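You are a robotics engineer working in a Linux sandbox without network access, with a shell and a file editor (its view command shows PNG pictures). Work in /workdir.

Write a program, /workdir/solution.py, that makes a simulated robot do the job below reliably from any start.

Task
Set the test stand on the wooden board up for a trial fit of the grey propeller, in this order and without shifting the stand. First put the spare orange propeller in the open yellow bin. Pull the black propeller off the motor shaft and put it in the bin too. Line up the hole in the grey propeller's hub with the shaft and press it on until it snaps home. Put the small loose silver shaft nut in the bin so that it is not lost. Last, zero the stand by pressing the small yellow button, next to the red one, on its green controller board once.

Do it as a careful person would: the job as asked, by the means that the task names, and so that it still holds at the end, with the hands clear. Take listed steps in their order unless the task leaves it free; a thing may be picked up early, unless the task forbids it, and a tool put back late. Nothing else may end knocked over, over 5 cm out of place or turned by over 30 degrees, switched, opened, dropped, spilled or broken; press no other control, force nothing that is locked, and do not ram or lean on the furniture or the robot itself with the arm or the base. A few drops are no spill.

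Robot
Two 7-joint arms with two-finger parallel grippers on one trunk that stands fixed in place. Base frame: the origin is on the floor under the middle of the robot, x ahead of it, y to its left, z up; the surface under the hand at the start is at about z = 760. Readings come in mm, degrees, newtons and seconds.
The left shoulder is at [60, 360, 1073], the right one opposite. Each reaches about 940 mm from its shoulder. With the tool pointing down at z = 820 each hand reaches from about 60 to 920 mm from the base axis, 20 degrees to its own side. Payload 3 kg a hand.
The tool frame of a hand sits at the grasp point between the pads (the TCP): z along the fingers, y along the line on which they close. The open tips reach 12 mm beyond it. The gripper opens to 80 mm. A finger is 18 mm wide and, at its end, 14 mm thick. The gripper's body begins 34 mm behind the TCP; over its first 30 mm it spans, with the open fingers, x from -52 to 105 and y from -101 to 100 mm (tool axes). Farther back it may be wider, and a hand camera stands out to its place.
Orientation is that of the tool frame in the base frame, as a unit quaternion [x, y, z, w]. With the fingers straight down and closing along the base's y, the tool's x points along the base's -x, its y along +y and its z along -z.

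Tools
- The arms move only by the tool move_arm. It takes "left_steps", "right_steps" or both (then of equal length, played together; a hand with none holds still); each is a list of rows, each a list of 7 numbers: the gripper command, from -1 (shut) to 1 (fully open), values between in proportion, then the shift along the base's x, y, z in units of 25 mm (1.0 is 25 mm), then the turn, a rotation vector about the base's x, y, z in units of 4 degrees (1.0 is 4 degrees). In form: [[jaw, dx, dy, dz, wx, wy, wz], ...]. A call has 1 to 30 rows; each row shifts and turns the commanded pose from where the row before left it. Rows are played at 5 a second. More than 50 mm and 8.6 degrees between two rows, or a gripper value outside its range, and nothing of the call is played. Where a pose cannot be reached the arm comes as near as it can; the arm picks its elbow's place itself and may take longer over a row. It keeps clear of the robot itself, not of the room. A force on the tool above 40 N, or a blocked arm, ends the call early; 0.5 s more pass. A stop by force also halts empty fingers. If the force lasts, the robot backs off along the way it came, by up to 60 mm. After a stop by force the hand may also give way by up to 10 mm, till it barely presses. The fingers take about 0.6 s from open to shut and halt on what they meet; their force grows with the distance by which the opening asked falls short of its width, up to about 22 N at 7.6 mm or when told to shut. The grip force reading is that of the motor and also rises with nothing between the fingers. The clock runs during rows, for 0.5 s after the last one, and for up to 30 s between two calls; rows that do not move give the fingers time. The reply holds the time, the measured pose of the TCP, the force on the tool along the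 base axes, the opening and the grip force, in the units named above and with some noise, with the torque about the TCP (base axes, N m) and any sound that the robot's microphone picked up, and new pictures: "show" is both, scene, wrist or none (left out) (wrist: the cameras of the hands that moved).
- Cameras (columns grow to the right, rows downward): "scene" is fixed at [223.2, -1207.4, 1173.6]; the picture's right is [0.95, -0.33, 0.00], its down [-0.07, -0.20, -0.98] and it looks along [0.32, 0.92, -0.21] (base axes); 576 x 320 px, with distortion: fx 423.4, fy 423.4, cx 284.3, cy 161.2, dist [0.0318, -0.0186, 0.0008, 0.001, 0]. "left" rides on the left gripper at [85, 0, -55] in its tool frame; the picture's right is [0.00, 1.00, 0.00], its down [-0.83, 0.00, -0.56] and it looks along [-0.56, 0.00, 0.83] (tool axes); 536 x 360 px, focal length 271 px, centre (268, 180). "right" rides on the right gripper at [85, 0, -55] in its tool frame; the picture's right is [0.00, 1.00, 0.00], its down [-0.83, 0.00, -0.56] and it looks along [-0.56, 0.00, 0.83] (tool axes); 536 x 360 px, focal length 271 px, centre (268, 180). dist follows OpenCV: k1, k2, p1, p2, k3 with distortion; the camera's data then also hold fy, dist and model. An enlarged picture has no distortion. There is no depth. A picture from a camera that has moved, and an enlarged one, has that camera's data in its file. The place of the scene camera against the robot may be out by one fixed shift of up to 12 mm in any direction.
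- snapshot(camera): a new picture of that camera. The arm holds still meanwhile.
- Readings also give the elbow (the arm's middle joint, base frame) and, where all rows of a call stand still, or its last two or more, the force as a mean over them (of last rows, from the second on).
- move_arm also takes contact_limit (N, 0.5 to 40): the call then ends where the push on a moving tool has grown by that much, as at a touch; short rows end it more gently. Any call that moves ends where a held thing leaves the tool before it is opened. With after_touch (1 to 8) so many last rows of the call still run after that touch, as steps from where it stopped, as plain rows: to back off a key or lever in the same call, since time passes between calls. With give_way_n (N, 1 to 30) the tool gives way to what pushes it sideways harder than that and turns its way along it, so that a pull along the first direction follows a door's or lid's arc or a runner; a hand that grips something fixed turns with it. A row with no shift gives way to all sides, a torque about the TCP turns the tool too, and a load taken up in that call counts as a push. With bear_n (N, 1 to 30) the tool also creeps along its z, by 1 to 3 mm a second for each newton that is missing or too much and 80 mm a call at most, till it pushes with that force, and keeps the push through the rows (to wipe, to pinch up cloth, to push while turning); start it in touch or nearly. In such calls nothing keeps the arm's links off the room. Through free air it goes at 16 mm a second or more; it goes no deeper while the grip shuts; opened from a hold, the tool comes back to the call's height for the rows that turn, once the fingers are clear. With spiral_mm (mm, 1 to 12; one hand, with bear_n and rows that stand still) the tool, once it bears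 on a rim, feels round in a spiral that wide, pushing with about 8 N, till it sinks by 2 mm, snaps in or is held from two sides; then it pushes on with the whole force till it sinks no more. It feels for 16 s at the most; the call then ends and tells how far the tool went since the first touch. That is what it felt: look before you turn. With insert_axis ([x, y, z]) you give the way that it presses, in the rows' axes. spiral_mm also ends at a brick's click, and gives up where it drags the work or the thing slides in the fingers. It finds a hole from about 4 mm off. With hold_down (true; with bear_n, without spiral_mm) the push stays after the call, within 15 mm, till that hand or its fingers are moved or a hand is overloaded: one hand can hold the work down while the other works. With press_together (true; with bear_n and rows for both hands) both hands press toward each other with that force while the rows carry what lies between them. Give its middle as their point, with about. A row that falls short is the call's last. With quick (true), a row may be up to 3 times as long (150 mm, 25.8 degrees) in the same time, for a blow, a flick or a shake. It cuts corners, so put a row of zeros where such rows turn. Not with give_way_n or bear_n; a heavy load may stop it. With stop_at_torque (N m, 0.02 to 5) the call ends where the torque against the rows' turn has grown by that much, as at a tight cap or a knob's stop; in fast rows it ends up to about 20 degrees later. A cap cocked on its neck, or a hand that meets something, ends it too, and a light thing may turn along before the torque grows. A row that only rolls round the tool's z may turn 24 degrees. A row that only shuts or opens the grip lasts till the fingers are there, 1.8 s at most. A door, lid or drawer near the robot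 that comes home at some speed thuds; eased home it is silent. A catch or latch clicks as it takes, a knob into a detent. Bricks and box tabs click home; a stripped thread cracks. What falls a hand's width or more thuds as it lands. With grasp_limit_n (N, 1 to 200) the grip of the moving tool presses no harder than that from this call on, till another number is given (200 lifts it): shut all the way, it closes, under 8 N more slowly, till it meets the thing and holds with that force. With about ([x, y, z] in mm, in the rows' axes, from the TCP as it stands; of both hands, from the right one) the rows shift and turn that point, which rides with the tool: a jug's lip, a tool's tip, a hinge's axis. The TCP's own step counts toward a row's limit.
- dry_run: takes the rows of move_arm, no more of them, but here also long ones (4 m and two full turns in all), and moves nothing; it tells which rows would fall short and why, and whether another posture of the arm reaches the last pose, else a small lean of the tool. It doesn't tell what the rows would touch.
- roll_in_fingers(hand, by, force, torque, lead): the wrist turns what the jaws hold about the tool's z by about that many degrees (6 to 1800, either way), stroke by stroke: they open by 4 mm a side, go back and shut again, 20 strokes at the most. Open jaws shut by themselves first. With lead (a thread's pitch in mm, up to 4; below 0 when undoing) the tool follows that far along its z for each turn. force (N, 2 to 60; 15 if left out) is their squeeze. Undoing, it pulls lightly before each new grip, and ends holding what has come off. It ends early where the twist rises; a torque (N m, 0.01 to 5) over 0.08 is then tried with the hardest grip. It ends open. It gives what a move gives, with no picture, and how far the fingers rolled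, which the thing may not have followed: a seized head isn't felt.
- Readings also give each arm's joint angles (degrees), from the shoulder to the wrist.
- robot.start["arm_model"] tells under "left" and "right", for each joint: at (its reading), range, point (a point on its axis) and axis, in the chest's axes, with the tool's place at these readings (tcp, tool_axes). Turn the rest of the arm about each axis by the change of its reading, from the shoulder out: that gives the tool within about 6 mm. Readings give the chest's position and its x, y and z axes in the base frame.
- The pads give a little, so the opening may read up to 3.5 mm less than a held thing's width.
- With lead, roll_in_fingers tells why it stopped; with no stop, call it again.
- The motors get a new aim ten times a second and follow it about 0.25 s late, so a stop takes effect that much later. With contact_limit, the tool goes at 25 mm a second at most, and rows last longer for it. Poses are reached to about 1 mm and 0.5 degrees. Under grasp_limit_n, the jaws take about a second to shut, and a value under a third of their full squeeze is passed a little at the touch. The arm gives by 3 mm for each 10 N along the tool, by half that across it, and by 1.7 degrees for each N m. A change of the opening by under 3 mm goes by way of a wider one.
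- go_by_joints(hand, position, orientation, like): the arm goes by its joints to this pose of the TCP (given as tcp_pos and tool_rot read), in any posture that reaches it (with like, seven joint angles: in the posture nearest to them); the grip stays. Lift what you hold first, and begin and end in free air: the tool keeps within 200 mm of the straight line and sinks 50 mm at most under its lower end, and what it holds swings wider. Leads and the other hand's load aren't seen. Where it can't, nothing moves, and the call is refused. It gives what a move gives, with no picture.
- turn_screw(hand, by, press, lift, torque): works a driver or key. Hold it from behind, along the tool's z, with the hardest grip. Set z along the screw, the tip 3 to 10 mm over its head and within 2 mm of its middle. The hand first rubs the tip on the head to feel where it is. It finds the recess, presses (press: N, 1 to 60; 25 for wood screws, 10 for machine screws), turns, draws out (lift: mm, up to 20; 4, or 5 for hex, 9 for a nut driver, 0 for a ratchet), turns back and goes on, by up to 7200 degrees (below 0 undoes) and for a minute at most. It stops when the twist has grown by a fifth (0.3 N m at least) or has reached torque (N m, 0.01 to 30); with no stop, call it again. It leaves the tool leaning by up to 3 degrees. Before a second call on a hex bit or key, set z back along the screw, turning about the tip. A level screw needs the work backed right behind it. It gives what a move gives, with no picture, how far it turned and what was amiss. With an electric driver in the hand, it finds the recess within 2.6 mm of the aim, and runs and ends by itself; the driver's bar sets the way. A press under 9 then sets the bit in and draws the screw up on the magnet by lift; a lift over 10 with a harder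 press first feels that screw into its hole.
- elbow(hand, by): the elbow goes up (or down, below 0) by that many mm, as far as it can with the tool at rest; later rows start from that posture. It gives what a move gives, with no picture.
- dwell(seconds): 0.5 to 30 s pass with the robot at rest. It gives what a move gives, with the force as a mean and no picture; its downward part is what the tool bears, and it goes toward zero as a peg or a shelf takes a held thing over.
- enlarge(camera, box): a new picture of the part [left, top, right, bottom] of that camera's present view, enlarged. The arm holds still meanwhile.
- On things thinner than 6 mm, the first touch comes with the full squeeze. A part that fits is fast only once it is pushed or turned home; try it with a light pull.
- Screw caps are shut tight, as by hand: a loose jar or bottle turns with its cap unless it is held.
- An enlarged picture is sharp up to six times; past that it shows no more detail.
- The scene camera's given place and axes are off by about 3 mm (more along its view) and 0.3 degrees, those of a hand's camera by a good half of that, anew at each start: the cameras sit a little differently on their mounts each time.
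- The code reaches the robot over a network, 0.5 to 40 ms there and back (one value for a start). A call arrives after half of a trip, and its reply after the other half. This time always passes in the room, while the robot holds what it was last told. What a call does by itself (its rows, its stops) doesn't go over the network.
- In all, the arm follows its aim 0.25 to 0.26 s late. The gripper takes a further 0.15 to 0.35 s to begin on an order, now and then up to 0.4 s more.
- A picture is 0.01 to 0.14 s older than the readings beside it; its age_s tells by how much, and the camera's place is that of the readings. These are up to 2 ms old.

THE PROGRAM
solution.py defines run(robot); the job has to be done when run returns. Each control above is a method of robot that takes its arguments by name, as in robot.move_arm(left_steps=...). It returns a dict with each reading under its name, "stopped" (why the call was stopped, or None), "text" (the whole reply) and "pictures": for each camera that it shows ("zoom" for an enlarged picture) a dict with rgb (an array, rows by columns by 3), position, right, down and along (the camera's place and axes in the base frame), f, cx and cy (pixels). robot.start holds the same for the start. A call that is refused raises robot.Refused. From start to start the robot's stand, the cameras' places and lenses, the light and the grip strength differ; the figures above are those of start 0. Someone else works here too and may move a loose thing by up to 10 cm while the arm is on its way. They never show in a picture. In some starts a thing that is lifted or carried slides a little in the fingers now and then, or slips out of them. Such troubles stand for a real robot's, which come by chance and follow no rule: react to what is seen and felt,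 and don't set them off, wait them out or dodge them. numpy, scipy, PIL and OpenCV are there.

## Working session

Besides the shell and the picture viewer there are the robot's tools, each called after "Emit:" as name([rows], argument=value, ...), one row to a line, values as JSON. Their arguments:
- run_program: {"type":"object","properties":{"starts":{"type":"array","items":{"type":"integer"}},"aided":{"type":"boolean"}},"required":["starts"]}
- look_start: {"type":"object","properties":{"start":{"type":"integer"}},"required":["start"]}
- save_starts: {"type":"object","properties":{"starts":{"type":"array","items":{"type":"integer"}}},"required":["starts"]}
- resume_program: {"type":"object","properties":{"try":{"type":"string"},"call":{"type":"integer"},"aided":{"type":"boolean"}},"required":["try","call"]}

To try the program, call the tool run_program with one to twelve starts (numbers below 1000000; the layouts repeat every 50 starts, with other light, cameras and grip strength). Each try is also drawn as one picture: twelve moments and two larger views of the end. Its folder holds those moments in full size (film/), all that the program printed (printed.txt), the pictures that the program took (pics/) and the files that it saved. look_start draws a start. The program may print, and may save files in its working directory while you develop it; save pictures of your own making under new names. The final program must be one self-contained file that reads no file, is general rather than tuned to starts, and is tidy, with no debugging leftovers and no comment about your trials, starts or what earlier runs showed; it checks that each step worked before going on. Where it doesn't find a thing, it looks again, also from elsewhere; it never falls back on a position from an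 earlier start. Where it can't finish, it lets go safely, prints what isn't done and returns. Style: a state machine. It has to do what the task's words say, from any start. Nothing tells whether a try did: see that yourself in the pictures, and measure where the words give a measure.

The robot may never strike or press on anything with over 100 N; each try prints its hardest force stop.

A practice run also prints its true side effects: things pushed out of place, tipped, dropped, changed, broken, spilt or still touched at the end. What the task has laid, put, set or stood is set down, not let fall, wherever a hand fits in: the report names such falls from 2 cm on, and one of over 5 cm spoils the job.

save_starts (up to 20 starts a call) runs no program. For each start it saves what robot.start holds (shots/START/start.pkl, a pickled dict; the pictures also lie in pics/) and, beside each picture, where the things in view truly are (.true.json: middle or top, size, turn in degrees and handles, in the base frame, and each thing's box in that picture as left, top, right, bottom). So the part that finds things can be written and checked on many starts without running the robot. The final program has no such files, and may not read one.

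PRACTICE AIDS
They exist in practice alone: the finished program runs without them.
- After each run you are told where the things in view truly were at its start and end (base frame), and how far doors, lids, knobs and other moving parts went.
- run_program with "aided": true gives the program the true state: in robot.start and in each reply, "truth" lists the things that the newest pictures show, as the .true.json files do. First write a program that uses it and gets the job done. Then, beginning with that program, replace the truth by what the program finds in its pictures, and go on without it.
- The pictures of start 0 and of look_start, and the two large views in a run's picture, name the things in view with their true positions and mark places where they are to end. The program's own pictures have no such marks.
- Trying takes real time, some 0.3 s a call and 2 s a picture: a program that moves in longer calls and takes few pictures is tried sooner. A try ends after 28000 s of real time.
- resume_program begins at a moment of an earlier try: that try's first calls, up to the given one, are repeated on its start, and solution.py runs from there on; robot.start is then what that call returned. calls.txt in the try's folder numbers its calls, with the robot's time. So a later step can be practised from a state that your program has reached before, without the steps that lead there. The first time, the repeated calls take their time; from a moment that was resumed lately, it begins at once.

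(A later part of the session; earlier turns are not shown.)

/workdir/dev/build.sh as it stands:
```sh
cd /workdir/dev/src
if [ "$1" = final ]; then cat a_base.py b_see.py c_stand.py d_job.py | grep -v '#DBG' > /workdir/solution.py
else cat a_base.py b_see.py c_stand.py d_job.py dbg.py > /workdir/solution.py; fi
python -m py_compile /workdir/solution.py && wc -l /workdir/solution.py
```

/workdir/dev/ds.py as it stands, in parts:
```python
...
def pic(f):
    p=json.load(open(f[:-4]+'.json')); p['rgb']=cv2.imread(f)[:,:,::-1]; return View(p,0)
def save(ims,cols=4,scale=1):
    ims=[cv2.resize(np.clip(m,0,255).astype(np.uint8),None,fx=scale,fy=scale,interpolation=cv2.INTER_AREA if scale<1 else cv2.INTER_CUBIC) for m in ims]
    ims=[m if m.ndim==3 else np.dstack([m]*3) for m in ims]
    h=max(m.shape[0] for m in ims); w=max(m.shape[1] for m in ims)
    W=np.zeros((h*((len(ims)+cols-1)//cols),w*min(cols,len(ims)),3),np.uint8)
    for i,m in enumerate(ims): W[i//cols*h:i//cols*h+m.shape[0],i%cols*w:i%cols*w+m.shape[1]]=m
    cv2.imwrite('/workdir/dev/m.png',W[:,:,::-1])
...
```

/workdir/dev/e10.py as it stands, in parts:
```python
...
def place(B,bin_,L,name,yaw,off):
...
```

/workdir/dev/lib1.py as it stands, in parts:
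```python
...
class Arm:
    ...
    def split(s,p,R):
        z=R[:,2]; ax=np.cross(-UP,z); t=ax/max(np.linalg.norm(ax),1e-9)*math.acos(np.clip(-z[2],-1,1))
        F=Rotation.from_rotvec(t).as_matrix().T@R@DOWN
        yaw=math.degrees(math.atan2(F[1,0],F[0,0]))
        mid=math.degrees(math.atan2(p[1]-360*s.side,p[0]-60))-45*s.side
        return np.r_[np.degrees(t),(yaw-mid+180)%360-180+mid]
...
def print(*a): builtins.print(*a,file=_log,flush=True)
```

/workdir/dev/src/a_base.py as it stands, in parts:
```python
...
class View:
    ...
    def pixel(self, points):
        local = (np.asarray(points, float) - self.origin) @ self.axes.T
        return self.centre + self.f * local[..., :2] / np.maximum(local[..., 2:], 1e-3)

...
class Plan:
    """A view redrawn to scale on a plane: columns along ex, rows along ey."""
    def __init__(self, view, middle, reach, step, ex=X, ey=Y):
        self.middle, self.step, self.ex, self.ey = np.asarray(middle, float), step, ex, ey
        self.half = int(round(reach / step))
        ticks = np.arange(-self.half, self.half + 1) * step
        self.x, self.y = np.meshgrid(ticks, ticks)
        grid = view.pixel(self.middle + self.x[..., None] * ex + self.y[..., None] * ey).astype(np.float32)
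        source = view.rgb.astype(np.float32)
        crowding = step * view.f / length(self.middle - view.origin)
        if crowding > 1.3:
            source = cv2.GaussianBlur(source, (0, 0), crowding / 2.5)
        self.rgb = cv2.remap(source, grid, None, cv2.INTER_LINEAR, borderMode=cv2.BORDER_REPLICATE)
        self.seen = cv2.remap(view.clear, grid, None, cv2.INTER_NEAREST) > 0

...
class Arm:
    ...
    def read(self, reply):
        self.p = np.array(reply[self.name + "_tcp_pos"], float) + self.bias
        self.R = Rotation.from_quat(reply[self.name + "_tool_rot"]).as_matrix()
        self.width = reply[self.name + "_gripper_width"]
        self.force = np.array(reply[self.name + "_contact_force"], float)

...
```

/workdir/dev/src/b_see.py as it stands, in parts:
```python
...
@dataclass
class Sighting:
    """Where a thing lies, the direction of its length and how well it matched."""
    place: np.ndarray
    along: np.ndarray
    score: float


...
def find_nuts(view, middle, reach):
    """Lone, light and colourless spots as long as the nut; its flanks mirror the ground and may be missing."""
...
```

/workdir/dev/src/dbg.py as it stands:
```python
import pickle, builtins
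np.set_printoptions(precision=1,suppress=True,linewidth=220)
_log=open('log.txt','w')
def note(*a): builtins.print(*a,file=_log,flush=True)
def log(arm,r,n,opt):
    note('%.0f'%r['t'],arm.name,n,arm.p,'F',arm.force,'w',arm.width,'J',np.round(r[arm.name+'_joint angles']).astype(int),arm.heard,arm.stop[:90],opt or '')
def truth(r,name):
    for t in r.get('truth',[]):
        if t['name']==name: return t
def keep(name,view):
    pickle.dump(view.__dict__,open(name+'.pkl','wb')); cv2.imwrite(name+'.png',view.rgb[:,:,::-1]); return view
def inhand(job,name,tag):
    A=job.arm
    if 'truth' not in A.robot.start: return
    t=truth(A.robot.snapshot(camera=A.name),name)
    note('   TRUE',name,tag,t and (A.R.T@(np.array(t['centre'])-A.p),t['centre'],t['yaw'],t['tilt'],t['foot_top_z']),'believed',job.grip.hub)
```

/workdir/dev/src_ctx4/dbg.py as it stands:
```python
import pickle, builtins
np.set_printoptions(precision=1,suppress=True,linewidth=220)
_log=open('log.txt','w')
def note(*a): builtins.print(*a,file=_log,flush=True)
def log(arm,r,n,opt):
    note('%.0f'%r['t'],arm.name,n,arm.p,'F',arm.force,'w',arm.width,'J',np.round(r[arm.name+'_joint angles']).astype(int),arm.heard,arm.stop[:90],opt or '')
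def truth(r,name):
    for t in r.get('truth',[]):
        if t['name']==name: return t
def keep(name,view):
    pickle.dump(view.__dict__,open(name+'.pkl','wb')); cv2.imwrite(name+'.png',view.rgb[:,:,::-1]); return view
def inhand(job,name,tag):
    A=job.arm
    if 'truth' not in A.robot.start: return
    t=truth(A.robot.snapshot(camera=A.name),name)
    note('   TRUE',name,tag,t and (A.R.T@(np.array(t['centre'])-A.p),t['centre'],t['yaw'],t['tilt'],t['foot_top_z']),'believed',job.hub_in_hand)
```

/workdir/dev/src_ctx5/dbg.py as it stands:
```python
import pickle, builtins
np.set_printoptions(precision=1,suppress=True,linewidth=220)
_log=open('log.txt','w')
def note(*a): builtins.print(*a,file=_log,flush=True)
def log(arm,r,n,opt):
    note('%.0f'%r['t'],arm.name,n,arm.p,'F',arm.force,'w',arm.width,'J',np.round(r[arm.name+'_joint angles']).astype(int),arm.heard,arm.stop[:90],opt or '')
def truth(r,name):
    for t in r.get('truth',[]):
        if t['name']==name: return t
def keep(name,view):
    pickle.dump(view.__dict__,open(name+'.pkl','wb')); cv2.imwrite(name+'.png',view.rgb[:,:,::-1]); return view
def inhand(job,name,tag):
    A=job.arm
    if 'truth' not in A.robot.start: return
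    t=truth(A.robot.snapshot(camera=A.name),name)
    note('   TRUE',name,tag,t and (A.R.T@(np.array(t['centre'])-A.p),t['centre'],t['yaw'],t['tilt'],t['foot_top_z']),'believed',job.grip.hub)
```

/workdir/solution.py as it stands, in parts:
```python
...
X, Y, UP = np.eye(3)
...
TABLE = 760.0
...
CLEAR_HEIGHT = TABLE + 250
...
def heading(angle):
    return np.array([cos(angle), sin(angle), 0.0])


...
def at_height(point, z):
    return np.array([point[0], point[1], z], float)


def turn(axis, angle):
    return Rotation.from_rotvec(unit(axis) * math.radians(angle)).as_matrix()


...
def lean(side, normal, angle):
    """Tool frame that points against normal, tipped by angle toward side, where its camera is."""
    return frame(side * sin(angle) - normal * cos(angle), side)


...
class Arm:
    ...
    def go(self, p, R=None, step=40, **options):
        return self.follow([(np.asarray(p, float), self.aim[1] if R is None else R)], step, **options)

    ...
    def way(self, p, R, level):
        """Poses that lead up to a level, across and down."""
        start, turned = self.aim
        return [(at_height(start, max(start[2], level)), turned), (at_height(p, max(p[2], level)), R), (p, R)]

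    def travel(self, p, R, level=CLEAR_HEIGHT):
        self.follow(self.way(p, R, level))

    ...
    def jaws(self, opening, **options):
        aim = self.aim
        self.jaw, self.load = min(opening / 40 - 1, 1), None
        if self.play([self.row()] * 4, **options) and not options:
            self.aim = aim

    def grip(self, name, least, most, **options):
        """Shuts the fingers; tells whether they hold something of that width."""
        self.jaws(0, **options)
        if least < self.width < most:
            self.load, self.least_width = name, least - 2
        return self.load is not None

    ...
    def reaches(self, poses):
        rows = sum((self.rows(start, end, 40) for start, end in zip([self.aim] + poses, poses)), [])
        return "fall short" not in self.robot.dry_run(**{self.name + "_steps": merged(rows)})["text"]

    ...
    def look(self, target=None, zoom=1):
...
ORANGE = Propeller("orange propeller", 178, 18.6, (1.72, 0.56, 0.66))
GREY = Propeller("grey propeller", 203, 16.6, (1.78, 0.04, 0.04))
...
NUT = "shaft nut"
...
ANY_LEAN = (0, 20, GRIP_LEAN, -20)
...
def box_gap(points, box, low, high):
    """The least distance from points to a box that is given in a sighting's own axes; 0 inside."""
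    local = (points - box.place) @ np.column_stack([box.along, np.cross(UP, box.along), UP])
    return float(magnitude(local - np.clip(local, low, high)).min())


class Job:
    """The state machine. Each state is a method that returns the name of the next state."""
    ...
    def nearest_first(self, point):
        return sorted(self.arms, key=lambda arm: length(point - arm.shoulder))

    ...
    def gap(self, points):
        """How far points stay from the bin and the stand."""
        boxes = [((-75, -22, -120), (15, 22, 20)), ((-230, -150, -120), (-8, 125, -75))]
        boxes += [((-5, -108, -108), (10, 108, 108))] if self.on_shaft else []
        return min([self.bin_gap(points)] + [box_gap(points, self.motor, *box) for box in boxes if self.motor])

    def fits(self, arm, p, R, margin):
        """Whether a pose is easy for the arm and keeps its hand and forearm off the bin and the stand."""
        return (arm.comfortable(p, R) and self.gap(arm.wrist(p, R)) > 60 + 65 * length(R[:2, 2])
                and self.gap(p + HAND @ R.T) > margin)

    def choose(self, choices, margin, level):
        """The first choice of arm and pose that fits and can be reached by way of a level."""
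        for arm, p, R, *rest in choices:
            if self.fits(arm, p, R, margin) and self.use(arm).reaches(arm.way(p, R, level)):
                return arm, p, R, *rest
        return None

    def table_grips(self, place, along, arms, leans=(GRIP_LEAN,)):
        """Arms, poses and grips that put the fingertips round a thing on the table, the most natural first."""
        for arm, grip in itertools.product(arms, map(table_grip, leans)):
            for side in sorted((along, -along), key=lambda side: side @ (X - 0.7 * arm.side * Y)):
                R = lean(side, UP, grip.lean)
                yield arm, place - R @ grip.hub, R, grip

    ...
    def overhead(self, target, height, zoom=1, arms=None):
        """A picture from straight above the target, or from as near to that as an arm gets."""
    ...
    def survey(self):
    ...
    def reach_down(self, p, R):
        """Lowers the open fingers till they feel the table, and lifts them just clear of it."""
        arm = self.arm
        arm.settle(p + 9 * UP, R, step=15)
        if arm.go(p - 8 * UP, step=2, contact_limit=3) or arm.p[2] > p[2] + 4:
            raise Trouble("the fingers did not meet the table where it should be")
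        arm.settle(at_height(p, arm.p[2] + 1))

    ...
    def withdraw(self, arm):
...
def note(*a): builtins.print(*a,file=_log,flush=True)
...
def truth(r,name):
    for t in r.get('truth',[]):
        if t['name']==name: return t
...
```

Emit:
run_program(starts=[11,12,13,14], aided=true)

```text
start 11: the program ran to its end; ended at 309 s after 186 calls; force stops 0; side effects: none; picture: runs/039_start11/film.png
truly, at the start (base frame, mm): orange propeller middle [550.0, -220.0, 765.0], turned -90.0 degrees; parts bin middle [550.0, 230.0, 822.0], turned -90.0 degrees; motor bell middle [827.0, -63.0, 874.0], turned to 0.0 degrees (shut 0.0, open 360.0); black propeller middle [811.0, -47.0, 874.0], turned -134.0 degrees; spinner nut middle [643.0, -120.0, 765.0], turned -90.0 degrees; marker pen middle [460.0, -400.0, 769.0], turned -90.0 degrees; pliers middle [785.0, 267.0, 768.0], turned -8.0 degrees; grey propeller middle [580.0, 0.0, 765.0], turned 0.0 degrees
truly, at the end (base frame, mm): orange propeller middle [563.0, 230.0, 772.0], turned 25.0 degrees; parts bin middle [552.0, 231.0, 822.0], turned -90.0 degrees; motor bell middle [827.0, -63.0, 874.0], turned to 1.5 degrees (shut 0.0, open 360.0); black propeller middle [539.0, 242.0, 769.0], turned 165.0 degrees; spinner nut middle [542.0, 292.0, 769.0], turned -15.0 degrees; zero button middle [910.0, -183.0, 785.0], slid to -0.0 (shut 0.0, open 1.0); marker pen middle [460.0, -400.0, 769.0], turned -90.0 degrees; 4 mm hex key middle [730.0, -415.0, 762.0], turned -70.0 degrees; plug adapter middle [781.0, 397.0, 764.0], turned -75.0 degrees; pliers middle [785.0, 267.0, 768.0], turned -8.0 degrees
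truly, parts that move: motor bell turns from 0 (shut) to 360 (open) degrees: 0 at the start, -0.5 to 1.5 on the way, 1.5 at the end; zero button slides from 0 (shut) to 1 (open) mm: -0 at the start, -0 to -0 on the way, -0 at the end; record button slides from 0 (shut) to 1 (open) mm: -0 at the start, -0 to -0 on the way, -0 at the end
All steps are done.

start 12: the program ran to its end; ended at 693 s after 402 calls; force stops 3, the hardest at 49 N; side effects: black propeller was let fall 3 cm into its place; picture: runs/039_start12/film.png
truly, at the start (base frame, mm): orange propeller middle [550.0, -270.0, 765.0], turned -90.0 degrees; parts bin middle [550.0, 180.0, 822.0], turned -90.0 degrees; motor bell middle [827.0, -113.0, 874.0], turned to 0.0 degrees (shut 0.0, open 360.0); black propeller middle [811.0, -97.0, 874.0], turned -134.0 degrees; spinner nut middle [643.0, -170.0, 765.0], turned -90.0 degrees; marker pen middle [460.0, -450.0, 769.0], turned -90.0 degrees; grey propeller middle [580.0, -50.0, 765.0], turned 0.0 degrees; 4 mm hex key middle [730.0, -465.0, 762.0], turned -70.0 degrees; small screw middle [783.0, -491.0, 762.0], turned -70.0 degrees
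truly, at the end (base frame, mm): orange propeller middle [576.0, 149.0, 769.0], turned 21.0 degrees; parts bin middle [550.0, 180.0, 822.0], turned -90.0 degrees; motor bell middle [827.0, -113.0, 874.0], turned to 1.4 degrees (shut 0.0, open 360.0); black propeller middle [536.0, 195.0, 772.0], turned -130.0 degrees; spinner nut middle [651.0, -257.0, 765.0], turned 140.0 degrees; marker pen middle [460.0, -450.0, 769.0], turned -90.0 degrees; 4 mm hex key middle [730.0, -465.0, 762.0], turned -70.0 degrees
truly, parts that move: motor bell turns from 0 (shut) to 360 (open) degrees: 0 at the start, -0.6 to 1.4 on the way, 1.4 at the end; zero button slides from 0 (shut) to 1 (open) mm: -0 at the start, -0 to -0 on the way, -0 at the end; cell key slides from 0 (shut) to 2 (open) mm: -0 at the start, -0 to -0 on the way, -0 at the end; record button slides from 0 (shut) to 1 (open) mm: -0 at the start, -0 to -0 on the way, -0 at the end
fetch_nut: the fingers did not meet the table where it should be
fetch_nut: no hand gets at the shaft nut
fetch_nut: the right arm was stopped (stopped in row 2 (right hand): the force on the tool passed )
fetch_nut: the right arm was stopped (stopped in row 2 (right hand): the force on the tool passed )
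fetch_nut: the right arm was stopped (stopped in row 2 (right hand): the force on the tool passed )
Not done: the shaft nut is not in the bin; the stand is not zeroed

start 13: the program ran to its end; ended at 291 s after 176 calls; force stops 0; side effects: none; picture: runs/039_start13/film.png
truly, at the start (base frame, mm): orange propeller middle [450.0, -220.0, 765.0], turned -90.0 degrees; parts bin middle [450.0, 230.0, 822.0], turned -90.0 degrees; motor bell middle [727.0, -63.0, 874.0], turned to 0.0 degrees (shut 0.0, open 360.0); black propeller middle [711.0, -47.0, 874.0], turned -134.0 degrees; spinner nut middle [543.0, -120.0, 765.0], turned -90.0 degrees; pliers middle [685.0, 267.0, 768.0], turned -8.0 degrees; grey propeller middle [480.0, 0.0, 765.0], turned 0.0 degrees; big battery middle [730.0, -180.0, 781.0], turned 148.0 degrees; 4 mm hex key middle [630.0, -415.0, 762.0], turned -70.0 degrees
truly, at the end (base frame, mm): orange propeller middle [479.0, 205.0, 769.0], turned 22.0 degrees; parts bin middle [451.0, 231.0, 822.0], turned -90.0 degrees; motor bell middle [727.0, -63.0, 874.0], turned to 0.7 degrees (shut 0.0, open 360.0); black propeller middle [442.0, 233.0, 769.0], turned 159.0 degrees; spinner nut middle [446.0, 292.0, 769.0], turned 18.0 degrees; zero button middle [810.0, -183.0, 785.0], slid to -0.0 (shut 0.0, open 1.0); marker pen middle [360.0, -400.0, 769.0], turned -90.0 degrees; 4 mm hex key middle [630.0, -415.0, 762.0], turned -70.0 degrees; plug adapter middle [681.0, 397.0, 764.0], turned -75.0 degrees; pliers middle [685.0, 267.0, 768.0], turned -8.0 degrees; small battery middle [685.0, -530.0, 778.0], turned 178.0 degrees; logger's USB plug middle [757.0, -399.0, 764.0], turned 96.0 degrees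; big battery middle [730.0, -180.0, 781.0], turned 148.0 degrees
truly, parts that move: motor bell turns from 0 (shut) to 360 (open) degrees: 0 at the start, -0.1 to 0.7 on the way, 0.7 at the end; zero button slides from 0 (shut) to 1 (open) mm: -0 at the start, -0 to -0 on the way, -0 at the end; record button slides from 0 (shut) to 1 (open) mm: -0 at the start, -0 to -0 on the way, -0 at the end
All steps are done.

start 14: the program ran to its end; ended at 284 s after 170 calls; force stops 0; side effects: none; picture: runs/039_start14/film.png
truly, at the start (base frame, mm): orange propeller middle [500.0, -270.0, 765.0], turned -90.0 degrees; parts bin middle [500.0, 180.0, 822.0], turned -90.0 degrees; motor bell middle [777.0, -113.0, 874.0], turned to 0.0 degrees (shut 0.0, open 360.0); black propeller middle [761.0, -97.0, 874.0], turned -134.0 degrees; spinner nut middle [593.0, -170.0, 765.0], turned -90.0 degrees; pliers middle [735.0, 217.0, 768.0], turned -8.0 degrees; marker pen middle [410.0, -450.0, 769.0], turned -90.0 degrees; grey propeller middle [530.0, -50.0, 765.0], turned 0.0 degrees; plug adapter middle [731.0, 346.0, 764.0], turned -75.0 degrees
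truly, at the end (base frame, mm): orange propeller middle [526.0, 177.0, 770.0], turned -47.0 degrees; parts bin middle [502.0, 180.0, 822.0], turned -90.0 degrees; motor bell middle [777.0, -113.0, 874.0], turned to 0.0 degrees (shut 0.0, open 360.0); black propeller middle [488.0, 184.0, 773.0], turned 167.0 degrees; spinner nut middle [502.0, 242.0, 769.0], turned -179.0 degrees; zero button middle [860.0, -233.0, 785.0], slid to -0.0 (shut 0.0, open 1.0); marker pen middle [410.0, -450.0, 769.0], turned -90.0 degrees; 4 mm hex key middle [680.0, -465.0, 762.0], turned -70.0 degrees; plug adapter middle [731.0, 346.0, 764.0], turned -75.0 degrees; pliers middle [735.0, 217.0, 768.0], turned -8.0 degrees; small battery middle [735.0, -580.0, 778.0], turned 178.0 degrees; grey propeller middle [760.0, -97.0, 874.0], turned 46.0 degrees; big battery middle [780.0, -230.0, 781.0], turned 148.0 degrees
truly, parts that move: motor bell turns from 0 (shut) to 360 (open) degrees: 0 at the start, -0.8 to 0 on the way, 0 at the end; zero button slides from 0 (shut) to 1 (open) mm: -0 at the start, -0 to -0 on the way, -0 at the end; record button slides from 0 (shut) to 1 (open) mm: -0 at the start, -0 to -0 on the way, -0 at the end
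lay_in_bin: the orange propeller slipped out of the fingers
All steps are done.
```

```bash
cd /workdir; grep -n '>>>> fetch_nut' runs/039_start12/log.txt | head -3; awk '/>>>> fetch_nut/{f=1} f' runs/039_start12/log.txt | sed 's/Sighting//g; s/array//g; s/place=//g; s/along=//g; s/np.float32//g; s/score=//g; s/  */ /g' | cut -c1-210 | head -120
```

```text
142:>>>> fetch_nut
151:>>>> fetch_nut
193:>>>> fetch_nut
>>>> fetch_nut
256 left 5 [ 767.1 -22.1 1079.7] F [-0.1 0. -0.8] w 32.3 J [-16 45 55 90 42 20 -42] 
parked left [ 480.8 379.2 1079.9]
265 right 23 [ 630.5 -135. 922.1] F [-0.3 0.1 -0.3] w 14.3 J [ 18 27 13 106 -44 65 -52] 
close look [(([ 643.2, -170.5, 766. ]), ([ 1., -0., 0.]), np.float64(0.9999271624563999))]
266 right 4 [ 629.2 -134.4 1082.6] F [ 0.6 0.8 -0.5] w 14.3 J [ 18 16 15 99 -38 79 -64] 
parked right [ 479. -380.3 1079.9]
274 left 23 [ 645. -170.4 804.2] F [-0.1 -0.8 0.1] w 30.2 J [ 35 68 14 50 -14 63 46] 
near [] Grip(hub=([-0., 0., 8.]), lean=0)
>>>> fetch_nut
276 left 7 [ 641.6 -169.8 1040.5] F [-0.8 -0.2 0. ] w 30.2 J [ 39 62 12 25 -11 93 44] out of reach 
parked left [ 480.8 379.4 1080.4]
285 right 23 [ 629.5 -133.5 921. ] F [ 0. 0.4 -0.4] w 14.3 J [ 18 27 14 106 -45 65 -52] 
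close look []
287 right 7 [ 631.2 -132.3 1086.2] F [-0.5 -0.5 0.3] w 14.3 J [ 18 16 16 98 -38 80 -64] 
294 right 22 [ 619. -180.8 1085.2] F [0.7 0.8 0.6] w 14.3 J [ 11 31 5 71 7 111 16] 
303 right 31 [ 808.9 -427.1 919.4] F [0. 0.2 0.7] w 14.3 J [ -8 36 2 98 -48 20 -114] 
304 right 31 [ 808.7 -427.2 918.9] F [ 0. -0.6 0. ] w 14.3 J [ -8 36 2 98 -48 20 -114] 
close look []
307 right 14 [ 610.2 -247.8 921.2] F [0. 0.1 0.5] w 14.3 J [ -2 11 10 134 -80 14 -82] 
close look []
308 right 4 [ 612.3 -247.6 1081.6] F [ 0.8 -0.4 0.3] w 14.3 J [ -1 -8 13 136 -33 24 -126] 
parked right [ 478.9 -380.1 1079.4]
314 left 10 [ 620.4 179.9 1086.4] F [ 0. -0.8 0.2] w 30.2 J [ 9 31 7 71 6 111 17] 
321 left 20 [718.7 403.9 921.1] F [1.1 1.2 0.4] w 30.2 J [ 0 34 5 94 -40 66 -57] 
close look []
323 left 4 [ 719.2 404.8 1082. ] F [ 0.5 -0.1 -0.6] w 30.2 J [ 0 24 6 86 -36 81 -67] 
parked left [ 481.5 379.3 1080. ]
327 right 9 [ 620.2 -451.3 1085.5] F [ 0.1 -0.3 -1. ] w 14.3 J [ -4 27 -4 77 -3 110 -9] 
333 right 17 [ 763.2 -687.3 920. ] F [ 0.2 0.5 -0.3] w 14.3 J [-14 60 -5 50 -29 79 -72] 
close look []
336 right 11 [ 772.1 -556.2 921.5] F [-0.6 -0.7 0.6] w 14.3 J [ -6 48 -3 70 -33 72 -66] 
close look []
341 right 21 [ 809.2 -431. 921.5] F [0.1 0.1 0.2] w 14.3 J [ -10 36 5 98 -50 22 -112] 
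close look []
342 right 4 [ 811. -431.9 1078.3] F [ 0.6 -0.5 0.2] w 14.3 J [ -16 24 14 94 -36 36 -128] 
parked right [ 479.7 -380.4 1079.1]
348 left 9 [ 618.5 449.7 1086.9] F [-0.2 0.1 -0.7] w 30.2 J [ -4 27 -4 77 -3 111 -9] 
355 left 20 [715.9 402.8 921.9] F [-0.7 0.3 0.1] w 30.2 J [ 2 33 3 95 -40 66 -57] 
close look [(([713. , 442.8, 766. ]), ([ 0.8, -0.6, 0. ]), np.float64(0.9999254870350555))]
359 left 19 [712.9 441.4 805.5] F [-0.8 0.1 -0.2] w 30.2 J [-10 40 4 101 -4 39 -42] 
near [(([711.2, 444.8, 766. ]), ([ 0.6, -0.8, 0. ]), np.float64(0.5643624917894634))] Grip(hub=([-0., 0., 8.]), lean=0)
360 left 3 [712.2 441.9 781.3] F [ 0. 0.3 -0.2] w 30.2 J [-10 43 3 101 -4 37 -42] 
361 left 2 [712.5 442.6 781.1] F [-0.7 -0.2 -0.3] w 30.2 J [-10 43 3 101 -4 37 -42] 
362 left 10 [713.4 442. 778.7] F [-0.6 0. 0.3] w 30.2 J [-10 43 3 100 -4 37 -42] stopped in row 4 (left hand): the force on the tool changed by as much as was asked; the c {'contact_limit': 3}
TROUBLE the fingers did not meet the table where it should be
>>>> recover
364 left 4 [713.4 442. 778.7] F [-0.9 0.2 0.9] w 30.2 J [-10 43 3 100 -4 37 -42] 
365 left 5 [714.4 442.6 803.7] F [-0.4 -0.7 -0.4] w 30.2 J [-10 40 4 101 -4 39 -42] 
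367 left 7 [ 714.3 441.2 1081.2] F [-0.7 -0.6 -0.7] w 30.2 J [-11 19 5 91 -2 70 -44] 
parked left [ 481.2 379. 1080.1]
>>>> fetch_nut
374 left 19 [716.5 404.3 921.1] F [ 0.3 -0.3 -0.5] w 30.2 J [ 3 33 1 96 -38 65 -57] 
close look []
376 left 7 [ 715.7 403.9 1087.7] F [0.4 0.1 0.3] w 30.2 J [ 4 23 2 87 -35 80 -68] 
382 left 18 [882.6 391.4 921.2] F [0.4 0.9 0.1] w 30.2 J [ -7 48 8 78 -43 28 -122] 
close look []
383 left 4 [ 882.4 392.9 1080.9] F [ 0.8 0.2 -1.2] w 30.2 J [ -10 38 14 74 -35 43 -132] 
parked left [ 481.2 378.8 1080.3]
390 right 10 [ 618.9 -178.5 1087.6] F [0.4 0.6 0.2] w 14.3 J [ 9 31 8 70 6 112 18] 
398 right 31 [ 809.7 -427.7 920.2] F [-0.2 0.1 0. ] w 14.3 J [ -10 36 5 97 -50 22 -112] 
399 right 31 [ 809.7 -427.7 920.2] F [ 1. 0.1 -0.5] w 14.3 J [ -10 36 5 97 -50 22 -112] 
close look []
400 right 4 [ 808.7 -426.1 1079.8] F [-0.2 -0.4 0. ] w 14.3 J [ -16 24 14 95 -36 36 -128] 
parked right [ 479.1 -380.1 1079.3]
407 left 10 [ 618.2 180.1 1086.4] F [-0.1 -0.4 -0.1] w 30.2 J [ 8 31 9 72 5 111 18] 
413 left 20 [716.1 405.8 921.9] F [0. 1. 0.3] w 30.2 J [ -2 33 7 96 -42 66 -56] 
close look []
415 left 4 [ 715.4 405.2 1081.1] F [-0.3 0. -0.2] w 30.2 J [ -1 23 8 88 -37 80 -66] 
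parked left [ 481.1 379.6 1080.6]
419 right 9 [ 621.2 -450.4 1086.2] F [ 0.1 -0.2 -0.1] w 14.3 J [ -4 27 -4 76 -4 110 -8] 
425 right 18 [ 768.6 -556.2 921.1] F [ 0.5 0.5 -0.6] w 14.3 J [ -7 48 -1 71 -34 72 -65] 
close look []
428 right 11 [ 764. -687.8 922.3] F [ 0.3 0.3 -0.2] w 14.3 J [-15 60 -5 50 -30 79 -72] 
close look []
433 right 23 [ 810. -429.6 922.6] F [-0.3 -0.3 -0.4] w 14.3 J [ -12 36 7 97 -51 22 -112] 
close look []
435 right 4 [ 810.5 -431.3 1082. ] F [ 0.4 -0.1 -0.4] w 14.3 J [ -17 24 16 95 -37 36 -128] 
parked right [ 479.3 -380.4 1079.2]
441 left 9 [ 618.6 450.3 1085.8] F [-0.1 -0.3 -1.2] w 30.2 J [ -5 26 -4 78 -3 110 -9] 
447 left 20 [716.5 403.4 921.2] F [-0.1 0.7 0.7] w 30.2 J [ 1 33 3 95 -39 66 -57] 
close look []
449 left 4 [ 715.9 403.6 1080.1] F [ 0.2 0.1 -0.6] w 30.2 J [ 2 23 4 88 -35 80 -67] 
parked left [ 480.6 378.9 1080. ]
453 right 9 [ 440.6 -179.9 1087.8] F [ 0.3 0. -0.3] w 14.3 J [ 9 -2 11 117 11 98 18] 
456 right 1 [ 440.5 -179.9 1087.8] F [ 0.1 0. -0.4] w 14.3 J [ 9 -2 11 117 11 98 18] 
parked right [ 479.2 -380.6 1079.3]
463 left 24 [652.7 50.5 921.1] F [0. 1.2 0.5] w 30.2 J [ 23 36 15 92 -46 70 -55] 
close look []
468 left 25 [ 438.7 179.3 1086.1] F [0.1 0.6 0.2] w 30.2 J [ 10 -3 10 118 11 97 17] 
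471 left 1 [ 438.7 179.2 1086. ] F [-0.6 0.7 0.1] w 30.2 J [ 10 -3 10 118 11 97 17] 
parked left [ 481. 379.4 1079.9]
474 right 9 [ 439.6 -449.9 1088.6] F [-0.5 0.4 0.3] w 14.3 J [ -5 -6 -4 121 -6 99 -9] 
482 right 25 [ 656.4 -118.4 921.9] F [-0.3 0. 0. ] w 14.3 J [ 20 31 12 99 -44 66 -54] 
close look []
483 right 4 [ 656.4 -118.6 1078.5] F [ 1. -0.2 -0.5] w 14.3 J [ 20 21 14 91 -39 80 -64] 
parked right [ 478.7 -380.1 1079.4]
488 left 9 [ 438.9 449. 1087.3] F [-0.1 1.5 0.1] w 30.2 J [ -4 -7 -6 122 -6 98 -9] 
490 left 1 [ 438.9 449. 1087.4] F [ 1.2 0. -0.5] w 30.2 J [ -4 -7 -6 122 -6 98 -9] 
parked left [ 481.3 379.5 1080.5]
496 right 21 [ 749.1 -143.3 1087. ] F [-0.6 0.1 0.4] w 14.3 J [ 20 38 10 64 -40 89 -71] 
502 right 16 [ 611.9 -248.1 920.7] F [-0.8 0.7 0.3] w 14.3 J [ 0 11 7 134 -80 14 -82] 
close look []
504 right 4 [ 613.2 -246.1 1077.6] F [ 0.2 1.5 -0.4] w 14.3 J [ 1 -8 11 136 -35 24 -124] 
parked right [ 479.4 -380.3 1079.9]
512 left 21 [ 750.4 142.1 1086.2] F [-0.2 -0.7 0.9] w 30.2 J [ 20 38 11 64 -40 88 -71] 
close look []
515 left 1 [ 750.4 142.2 1086.3] F [ 0.6 -0.1 -0.1] w 30.2 J [ 20 38 11 64 -40 88 -71] 
parked left [ 481.4 379.4 1079.9]
521 right 15 [506.7 -21.2 921.4] F [-0.8 0. -0.8] w 14.3 J [16 31 17 98 10 81 30] 
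close look []
526 right 20 [ 766.7 -411.4 1085.7] F [-0.7 -0.6 -0.6] w 14.3 J [ -1 35 9 70 -38 86 -70] 
531 right 15 [ 825.9 -586.5 920.9] F [ 0.7 0.3 -0.4] w 14.3 J [ -23 44 9 85 -47 27 -118] 
close look []
535 right 15 [ 899.7 -291.7 921.4] F [ 0.1 -0.3 -0.4] w 14.3 J [ -4 54 15 69 -48 34 -122] 
close look [(([ 909.5, -236.4, 766. ]), ([0.7, 0.7, 0. ]), np.float64(0.9583612489176312))]
TROUBLE no hand gets at the shaft nut
>>>> recover
537 right 4 [ 899.7 -291.8 921.5] F [-0.1 0.4 -0.6] w 24.1 J [ -4 54 15 69 -48 34 -122] 
538 right 5 [ 886.9 -287.9 941.1] F [0.4 0.1 0.7] w 24.1 J [ -5 49 16 74 -48 34 -121] 
```

View /workdir/runs/039_start12/film.png

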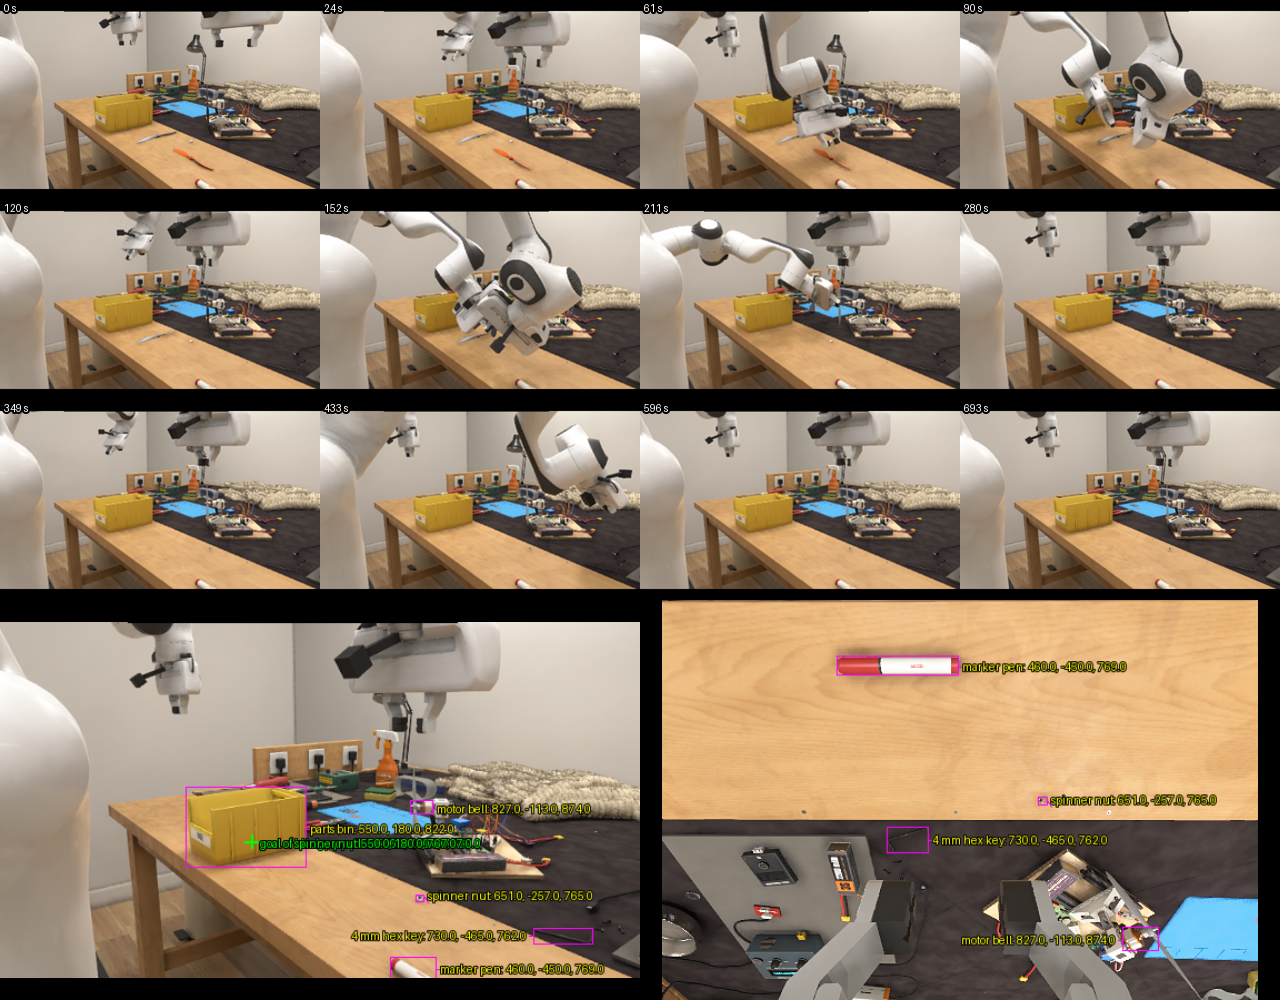

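```bash
cd /workdir; cat > /tmp/v.py <<'EOF'
exec(open('/workdir/dev/ds.py').read())
ims=[]
T=np.array([651,-257,765.])
for f in sorted(glob.glob('/workdir/runs/039_start12/pics/*.png')):
    n=int(f.split('/')[-1][:3])
    if n<125 or 'scene' in f: continue
    v=pic(f); px=v.pixel(T)
    if not(0<px[0]<v.rgb.shape[1] and 0<px[1]<v.rgb.shape[0]): continue
    r=find_nuts(v,T,30)
    print(f[-13:],v.origin,v.f,v.rgb.shape,[(x.place[:2],round(x.score,2)) for x in r])
    ims.append(Plan(v,T,25,0.25).rgb)
save(ims[:18],6,1)
EOF
python /tmp/v.py; tail -32 runs/039_start12/log.txt | cut -c1-200
```

```text
/136_left.png [ 577.1  -52.7 1016.8] 270.8 (360, 536, 3) []
191_right.png [ 643.6 -169.8 1179.6] 270.8 (360, 536, 3) [(array([ 651.38, -255.62]), np.float64(0.63))]
194_right.png [ 579.6 -180.7 1178.2] 270.8 (360, 536, 3) []
/202_zoom.png [ 648.6 -258.2 1014.4] 811.0 (360, 536, 3) []
216_right.png [ 580.7 -451.4 1178.7] 270.8 (360, 536, 3) []
261_right.png [ 580.  -177.9 1181. ] 270.8 (360, 536, 3) []
279_right.png [ 581.8 -449.4 1179.4] 270.8 (360, 536, 3) []
302_right.png [ 401.2 -180.  1180.6] 270.8 (360, 536, 3) []
316_right.png [ 401.  -449.2 1182. ] 270.8 (360, 536, 3) [(array([ 619.14, -299.59]), np.float64(0.62))]
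330_right.png [ 759.4 -181.  1180.6] 270.8 (360, 536, 3) [(array([ 651.  , -256.75]), np.float64(0.75))]
/333_zoom.png [ 650.1 -258.2 1014.1] 811.0 (360, 536, 3) []
347_right.png [ 761.7 -450.8 1178.4] 270.8 (360, 536, 3) [(array([ 644.08, -215.87]), np.float64(0.71))]
361_right.png [ 908.2 -233.7 1180.6] 270.8 (360, 536, 3) [(array([ 651.25, -254.75]), np.float64(0.72))]
372_right.png [ 580.4 -181.3 1179.5] 270.8 (360, 536, 3) []
393_right.png [ 581.2 -449.8 1180.5] 270.8 (360, 536, 3) []
637 right 4 [ 816.3 -687.5  795.4] F [ 0.6 -0.3  0.4] w 34.9 J [-10  71 -17  54 -24  46 -94]   
639 right 5 [ 814.1 -675.1  813.6] F [-0.2  0.1 -0.1] w 34.9 J [ -8  66 -17  59 -25  45 -94]   
641 right 7 [ 814.7 -674.1 1080.4] F [-0.5  0.6 -0.1] w 34.9 J [  -9   48  -15   52  -23   67 -107]   
parked right [ 479.3 -380.2 1080.1]
>>>> fetch_nut
650 right 27 [ 787.4 -660.6  920.8] F [-0.9  0.1  0. ] w 34.9 J [ -14   42  -10   90  -28   20 -127]   
close look [Sighting(place=array([ 764.3, -714.1,  766. ]), along=array([ 0., -1.,  0.]), score=np.float64(0.7999891502137129)), Sighting(place=array([ 816. , -690.6,  766. ]), along=array([ 0.1, -1. 
654 right 19 [ 763.5 -714.4  803.6] F [-0.9 -0.2  1.1] w 30.1 J [ -27   67    0   51   -1   62 -118]   
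near [Sighting(place=array([ 794.3, -722.1,  766. ]), along=array([1. , 0.1, 0. ]), score=np.float64(0.3527877132139935))] Grip(hub=array([-0.,  0.,  8.]), lean=0)
>>>> fetch_nut
659 right 18 [ 740.2 -683.3  920.4] F [-0.3 -0.3  0.3] w 30.1 J [ -15   37  -13   99  -32   16 -123]   
close look [Sighting(place=array([ 818.4, -689.8,  766. ]), along=array([ 0.1, -1. ,  0. ]), score=np.float64(0.8478280695553082))]
663 right 17 [ 818.4 -689.4  802.9] F [-0.5  0.7 -0.9] w 30.1 J [-10  71 -17  52 -24  48 -94]   
near [] Grip(hub=array([-4.8,  0. , 10.3]), lean=35)
664 right 3 [ 818.5 -688.1  795.3] F [-2.1 -2.9 17.6] w 30.5 J [-10  72 -17  51 -24  48 -94]   
665 right 2 [ 819.2 -688.   795. ] F [-6.7 -3.9 33.2] w 31.9 J [-10  73 -16  50 -24  49 -95]   
666 right 2 [ 820.5 -687.6  795.1] F [-1.6  1.1  6. ] w 35.8 J [-10  73 -16  49 -24  49 -95]  stopped in row 2 (right hand): the force on the tool passed its limit at 46 N (the reading 
TROUBLE the right arm was stopped (stopped in row 2 (right hand): the force on the tool passed )
>>>> recover
668 right 4 [ 820.3 -687.5  795.2] F [ 0.3  0.2 -0.5] w 35.8 J [-10  73 -16  49 -24  49 -95]   
669 right 5 [ 819.6 -674.6  813.2] F [-1.2  0.2  0.2] w 35.8 J [ -8  69 -16  54 -24  49 -94]   
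671 right 7 [ 820.2 -671.2 1080. ] F [ 0.7 -1.1 -0.6] w 35.8 J [  -9   51  -15   47  -22   70 -106]   
parked right [ 479.2 -380.7 1079.4]
>>>> fetch_nut
680 right 27 [ 789.7 -659.8  921.2] F [ 1.   0.  -0.6] w 35.8 J [ -14   42  -10   90  -27   20 -128]   
close look [Sighting(place=array([ 813.8, -690.4,  766. ]), along=array([ 0.1, -1. ,  0. ]), score=np.float64(0.9418812836757793)), Sighting(place=array([ 762.2, -714.3,  766. ]), along=array([ 0.2, -
684 right 17 [ 817.3 -688.4  804.3] F [-0.1  0.5  0.4] w 29.5 J [-10  70 -16  53 -24  48 -94]   
near [] Grip(hub=array([-4.8,  0. , 10.3]), lean=35)
686 right 4 [ 817.5 -688.3  804.7] F [-1.1 -0.4  0.5] w 29.5 J [-10  70 -16  53 -24  48 -95]   
687 right 5 [ 815.7 -673.5  825.8] F [-0.2  0.7  1.2] w 29.5 J [ -8  66 -17  58 -25  48 -94]   
690 right 7 [ 815.7 -673.4 1079.1] F [-0.6 -0.3  0.7] w 29.5 J [  -7   50  -17   50  -21   68 -107]   
parked right [ 479.6 -380.1 1078.9]
```

View /workdir/dev/m.png

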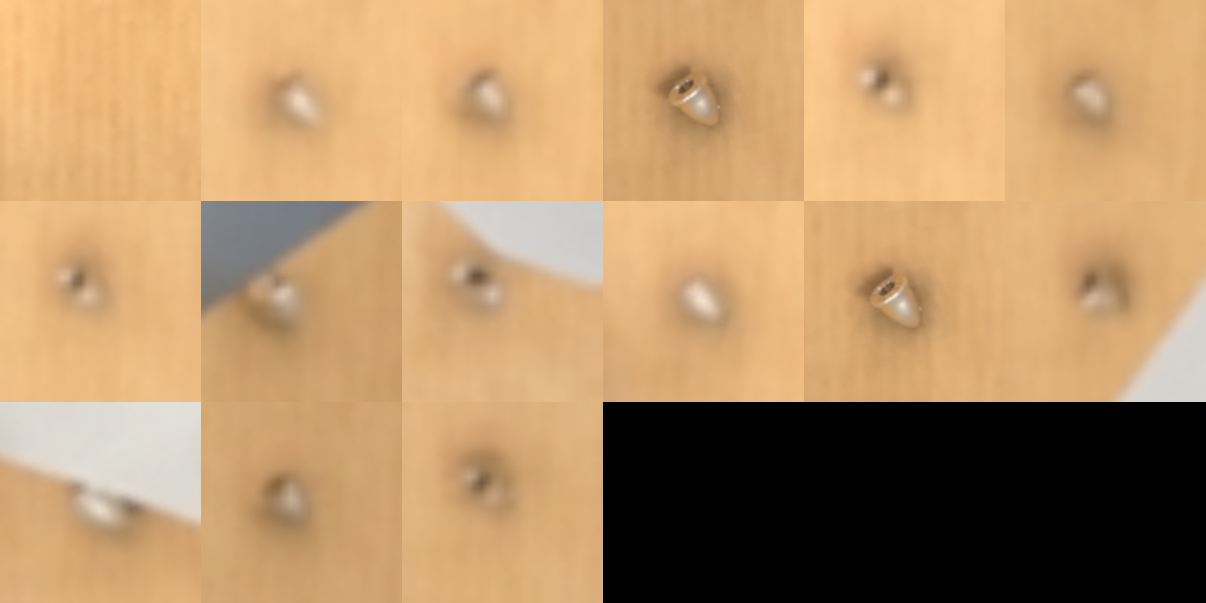

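```bash
cd /workdir; cat > dev/t_nut.py <<'EOF'


import random
def run(robot):
    job=Job(robot)
    rnd=random.Random(int(robot.start['pictures']['left']['rgb'].sum()))
    job.survey()
    home=job.seen[NUT].place.copy(); D=[]
    def true(): return truth(robot.snapshot(camera=job.arm.name),'spinner nut')
    def store(kind,v,t): 
        if v: D.append((kind,dict(v.__dict__),t)); pickle.dump(D,open('nuts.pkl','wb'))
    spot=home
    others=[(job.seen[k.name],k) for k in (ORANGE,GREY)]
    for n in range(N):
      try:
        v=job.overhead(at_height(spot+[rnd.uniform(-90,40),rnd.uniform(-90,90),0],TABLE),420); t=true()
        if not t: note('lost'); break
        c=np.array(t['centre']); along=heading(t['yaw']+90)
        note('NUT',n,c,t['yaw'],t['tilt'])
        store('wide',v,t)
        store('close',job.overhead(at_height(c+[rnd.uniform(-5,5),rnd.uniform(-5,5),0],TABLE+5),250,3,arms=[job.arm]),t)
        store('medium',job.arm.look(),t)
        grips=(job.table_grips(at_height(c,TABLE+6),turn(UP,skew)@along,[arm],ANY_LEAN) for arm in job.nearest_first(c) for skew in (0,30,-30,60,-60,90))
        ch=job.choose(itertools.chain(*grips),3,CLEAR_HEIGHT)
        if not ch: note('no grip'); break
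        arm,p,R,job.grip=ch; arm.jaw=30/40-1
        arm.travel(at_height(p,TABLE+45),R)
        store('near',arm.look(c,2),t)
        job.reach_down(p-2*UP,R)
        ok=arm.grip(NUT,5,15); note('GRIP',ok,arm.width,job.grip.lean,R[:,0]@along)
        arm.go(arm.aim[0]+50*UP,step=20)
        if not ok: spot=c; continue
        for _ in range(500):
            spot=home+(heading(rnd.uniform(0,360))*rnd.uniform(20,130) if n%2 else heading(rnd.uniform(-10,100))*rnd.uniform(70,200))
            R=lean(heading(rnd.uniform(120,240)),UP,rnd.choice((0,20,-20)))
            p=at_height(spot,TABLE+rnd.uniform(22,45))
            if spot[0]<home[0]+110 and job.gap(at_height(spot,TABLE+5))>35 and job.fits(arm,p,R,4) and all(box_gap(at_height(spot,TABLE+6),s,[-k.span/2,-8,-9],[k.span/2,8,9])>25 for s,k in others) and arm.reaches(arm.way(p,R,CLEAR_HEIGHT)): break
        arm.travel(p,R,CLEAR_HEIGHT-30); arm.jaws(30); arm.go(at_height(arm.p,CLEAR_HEIGHT))
      except Trouble as tr:
        note('TROUBLE',tr)
        for a in job.arms: a.load=None; job.withdraw(a)
N=10
EOF
bash dev/build.sh; cat dev/t_nut.py >> solution.py
```

```text
1534 /workdir/solution.py
```

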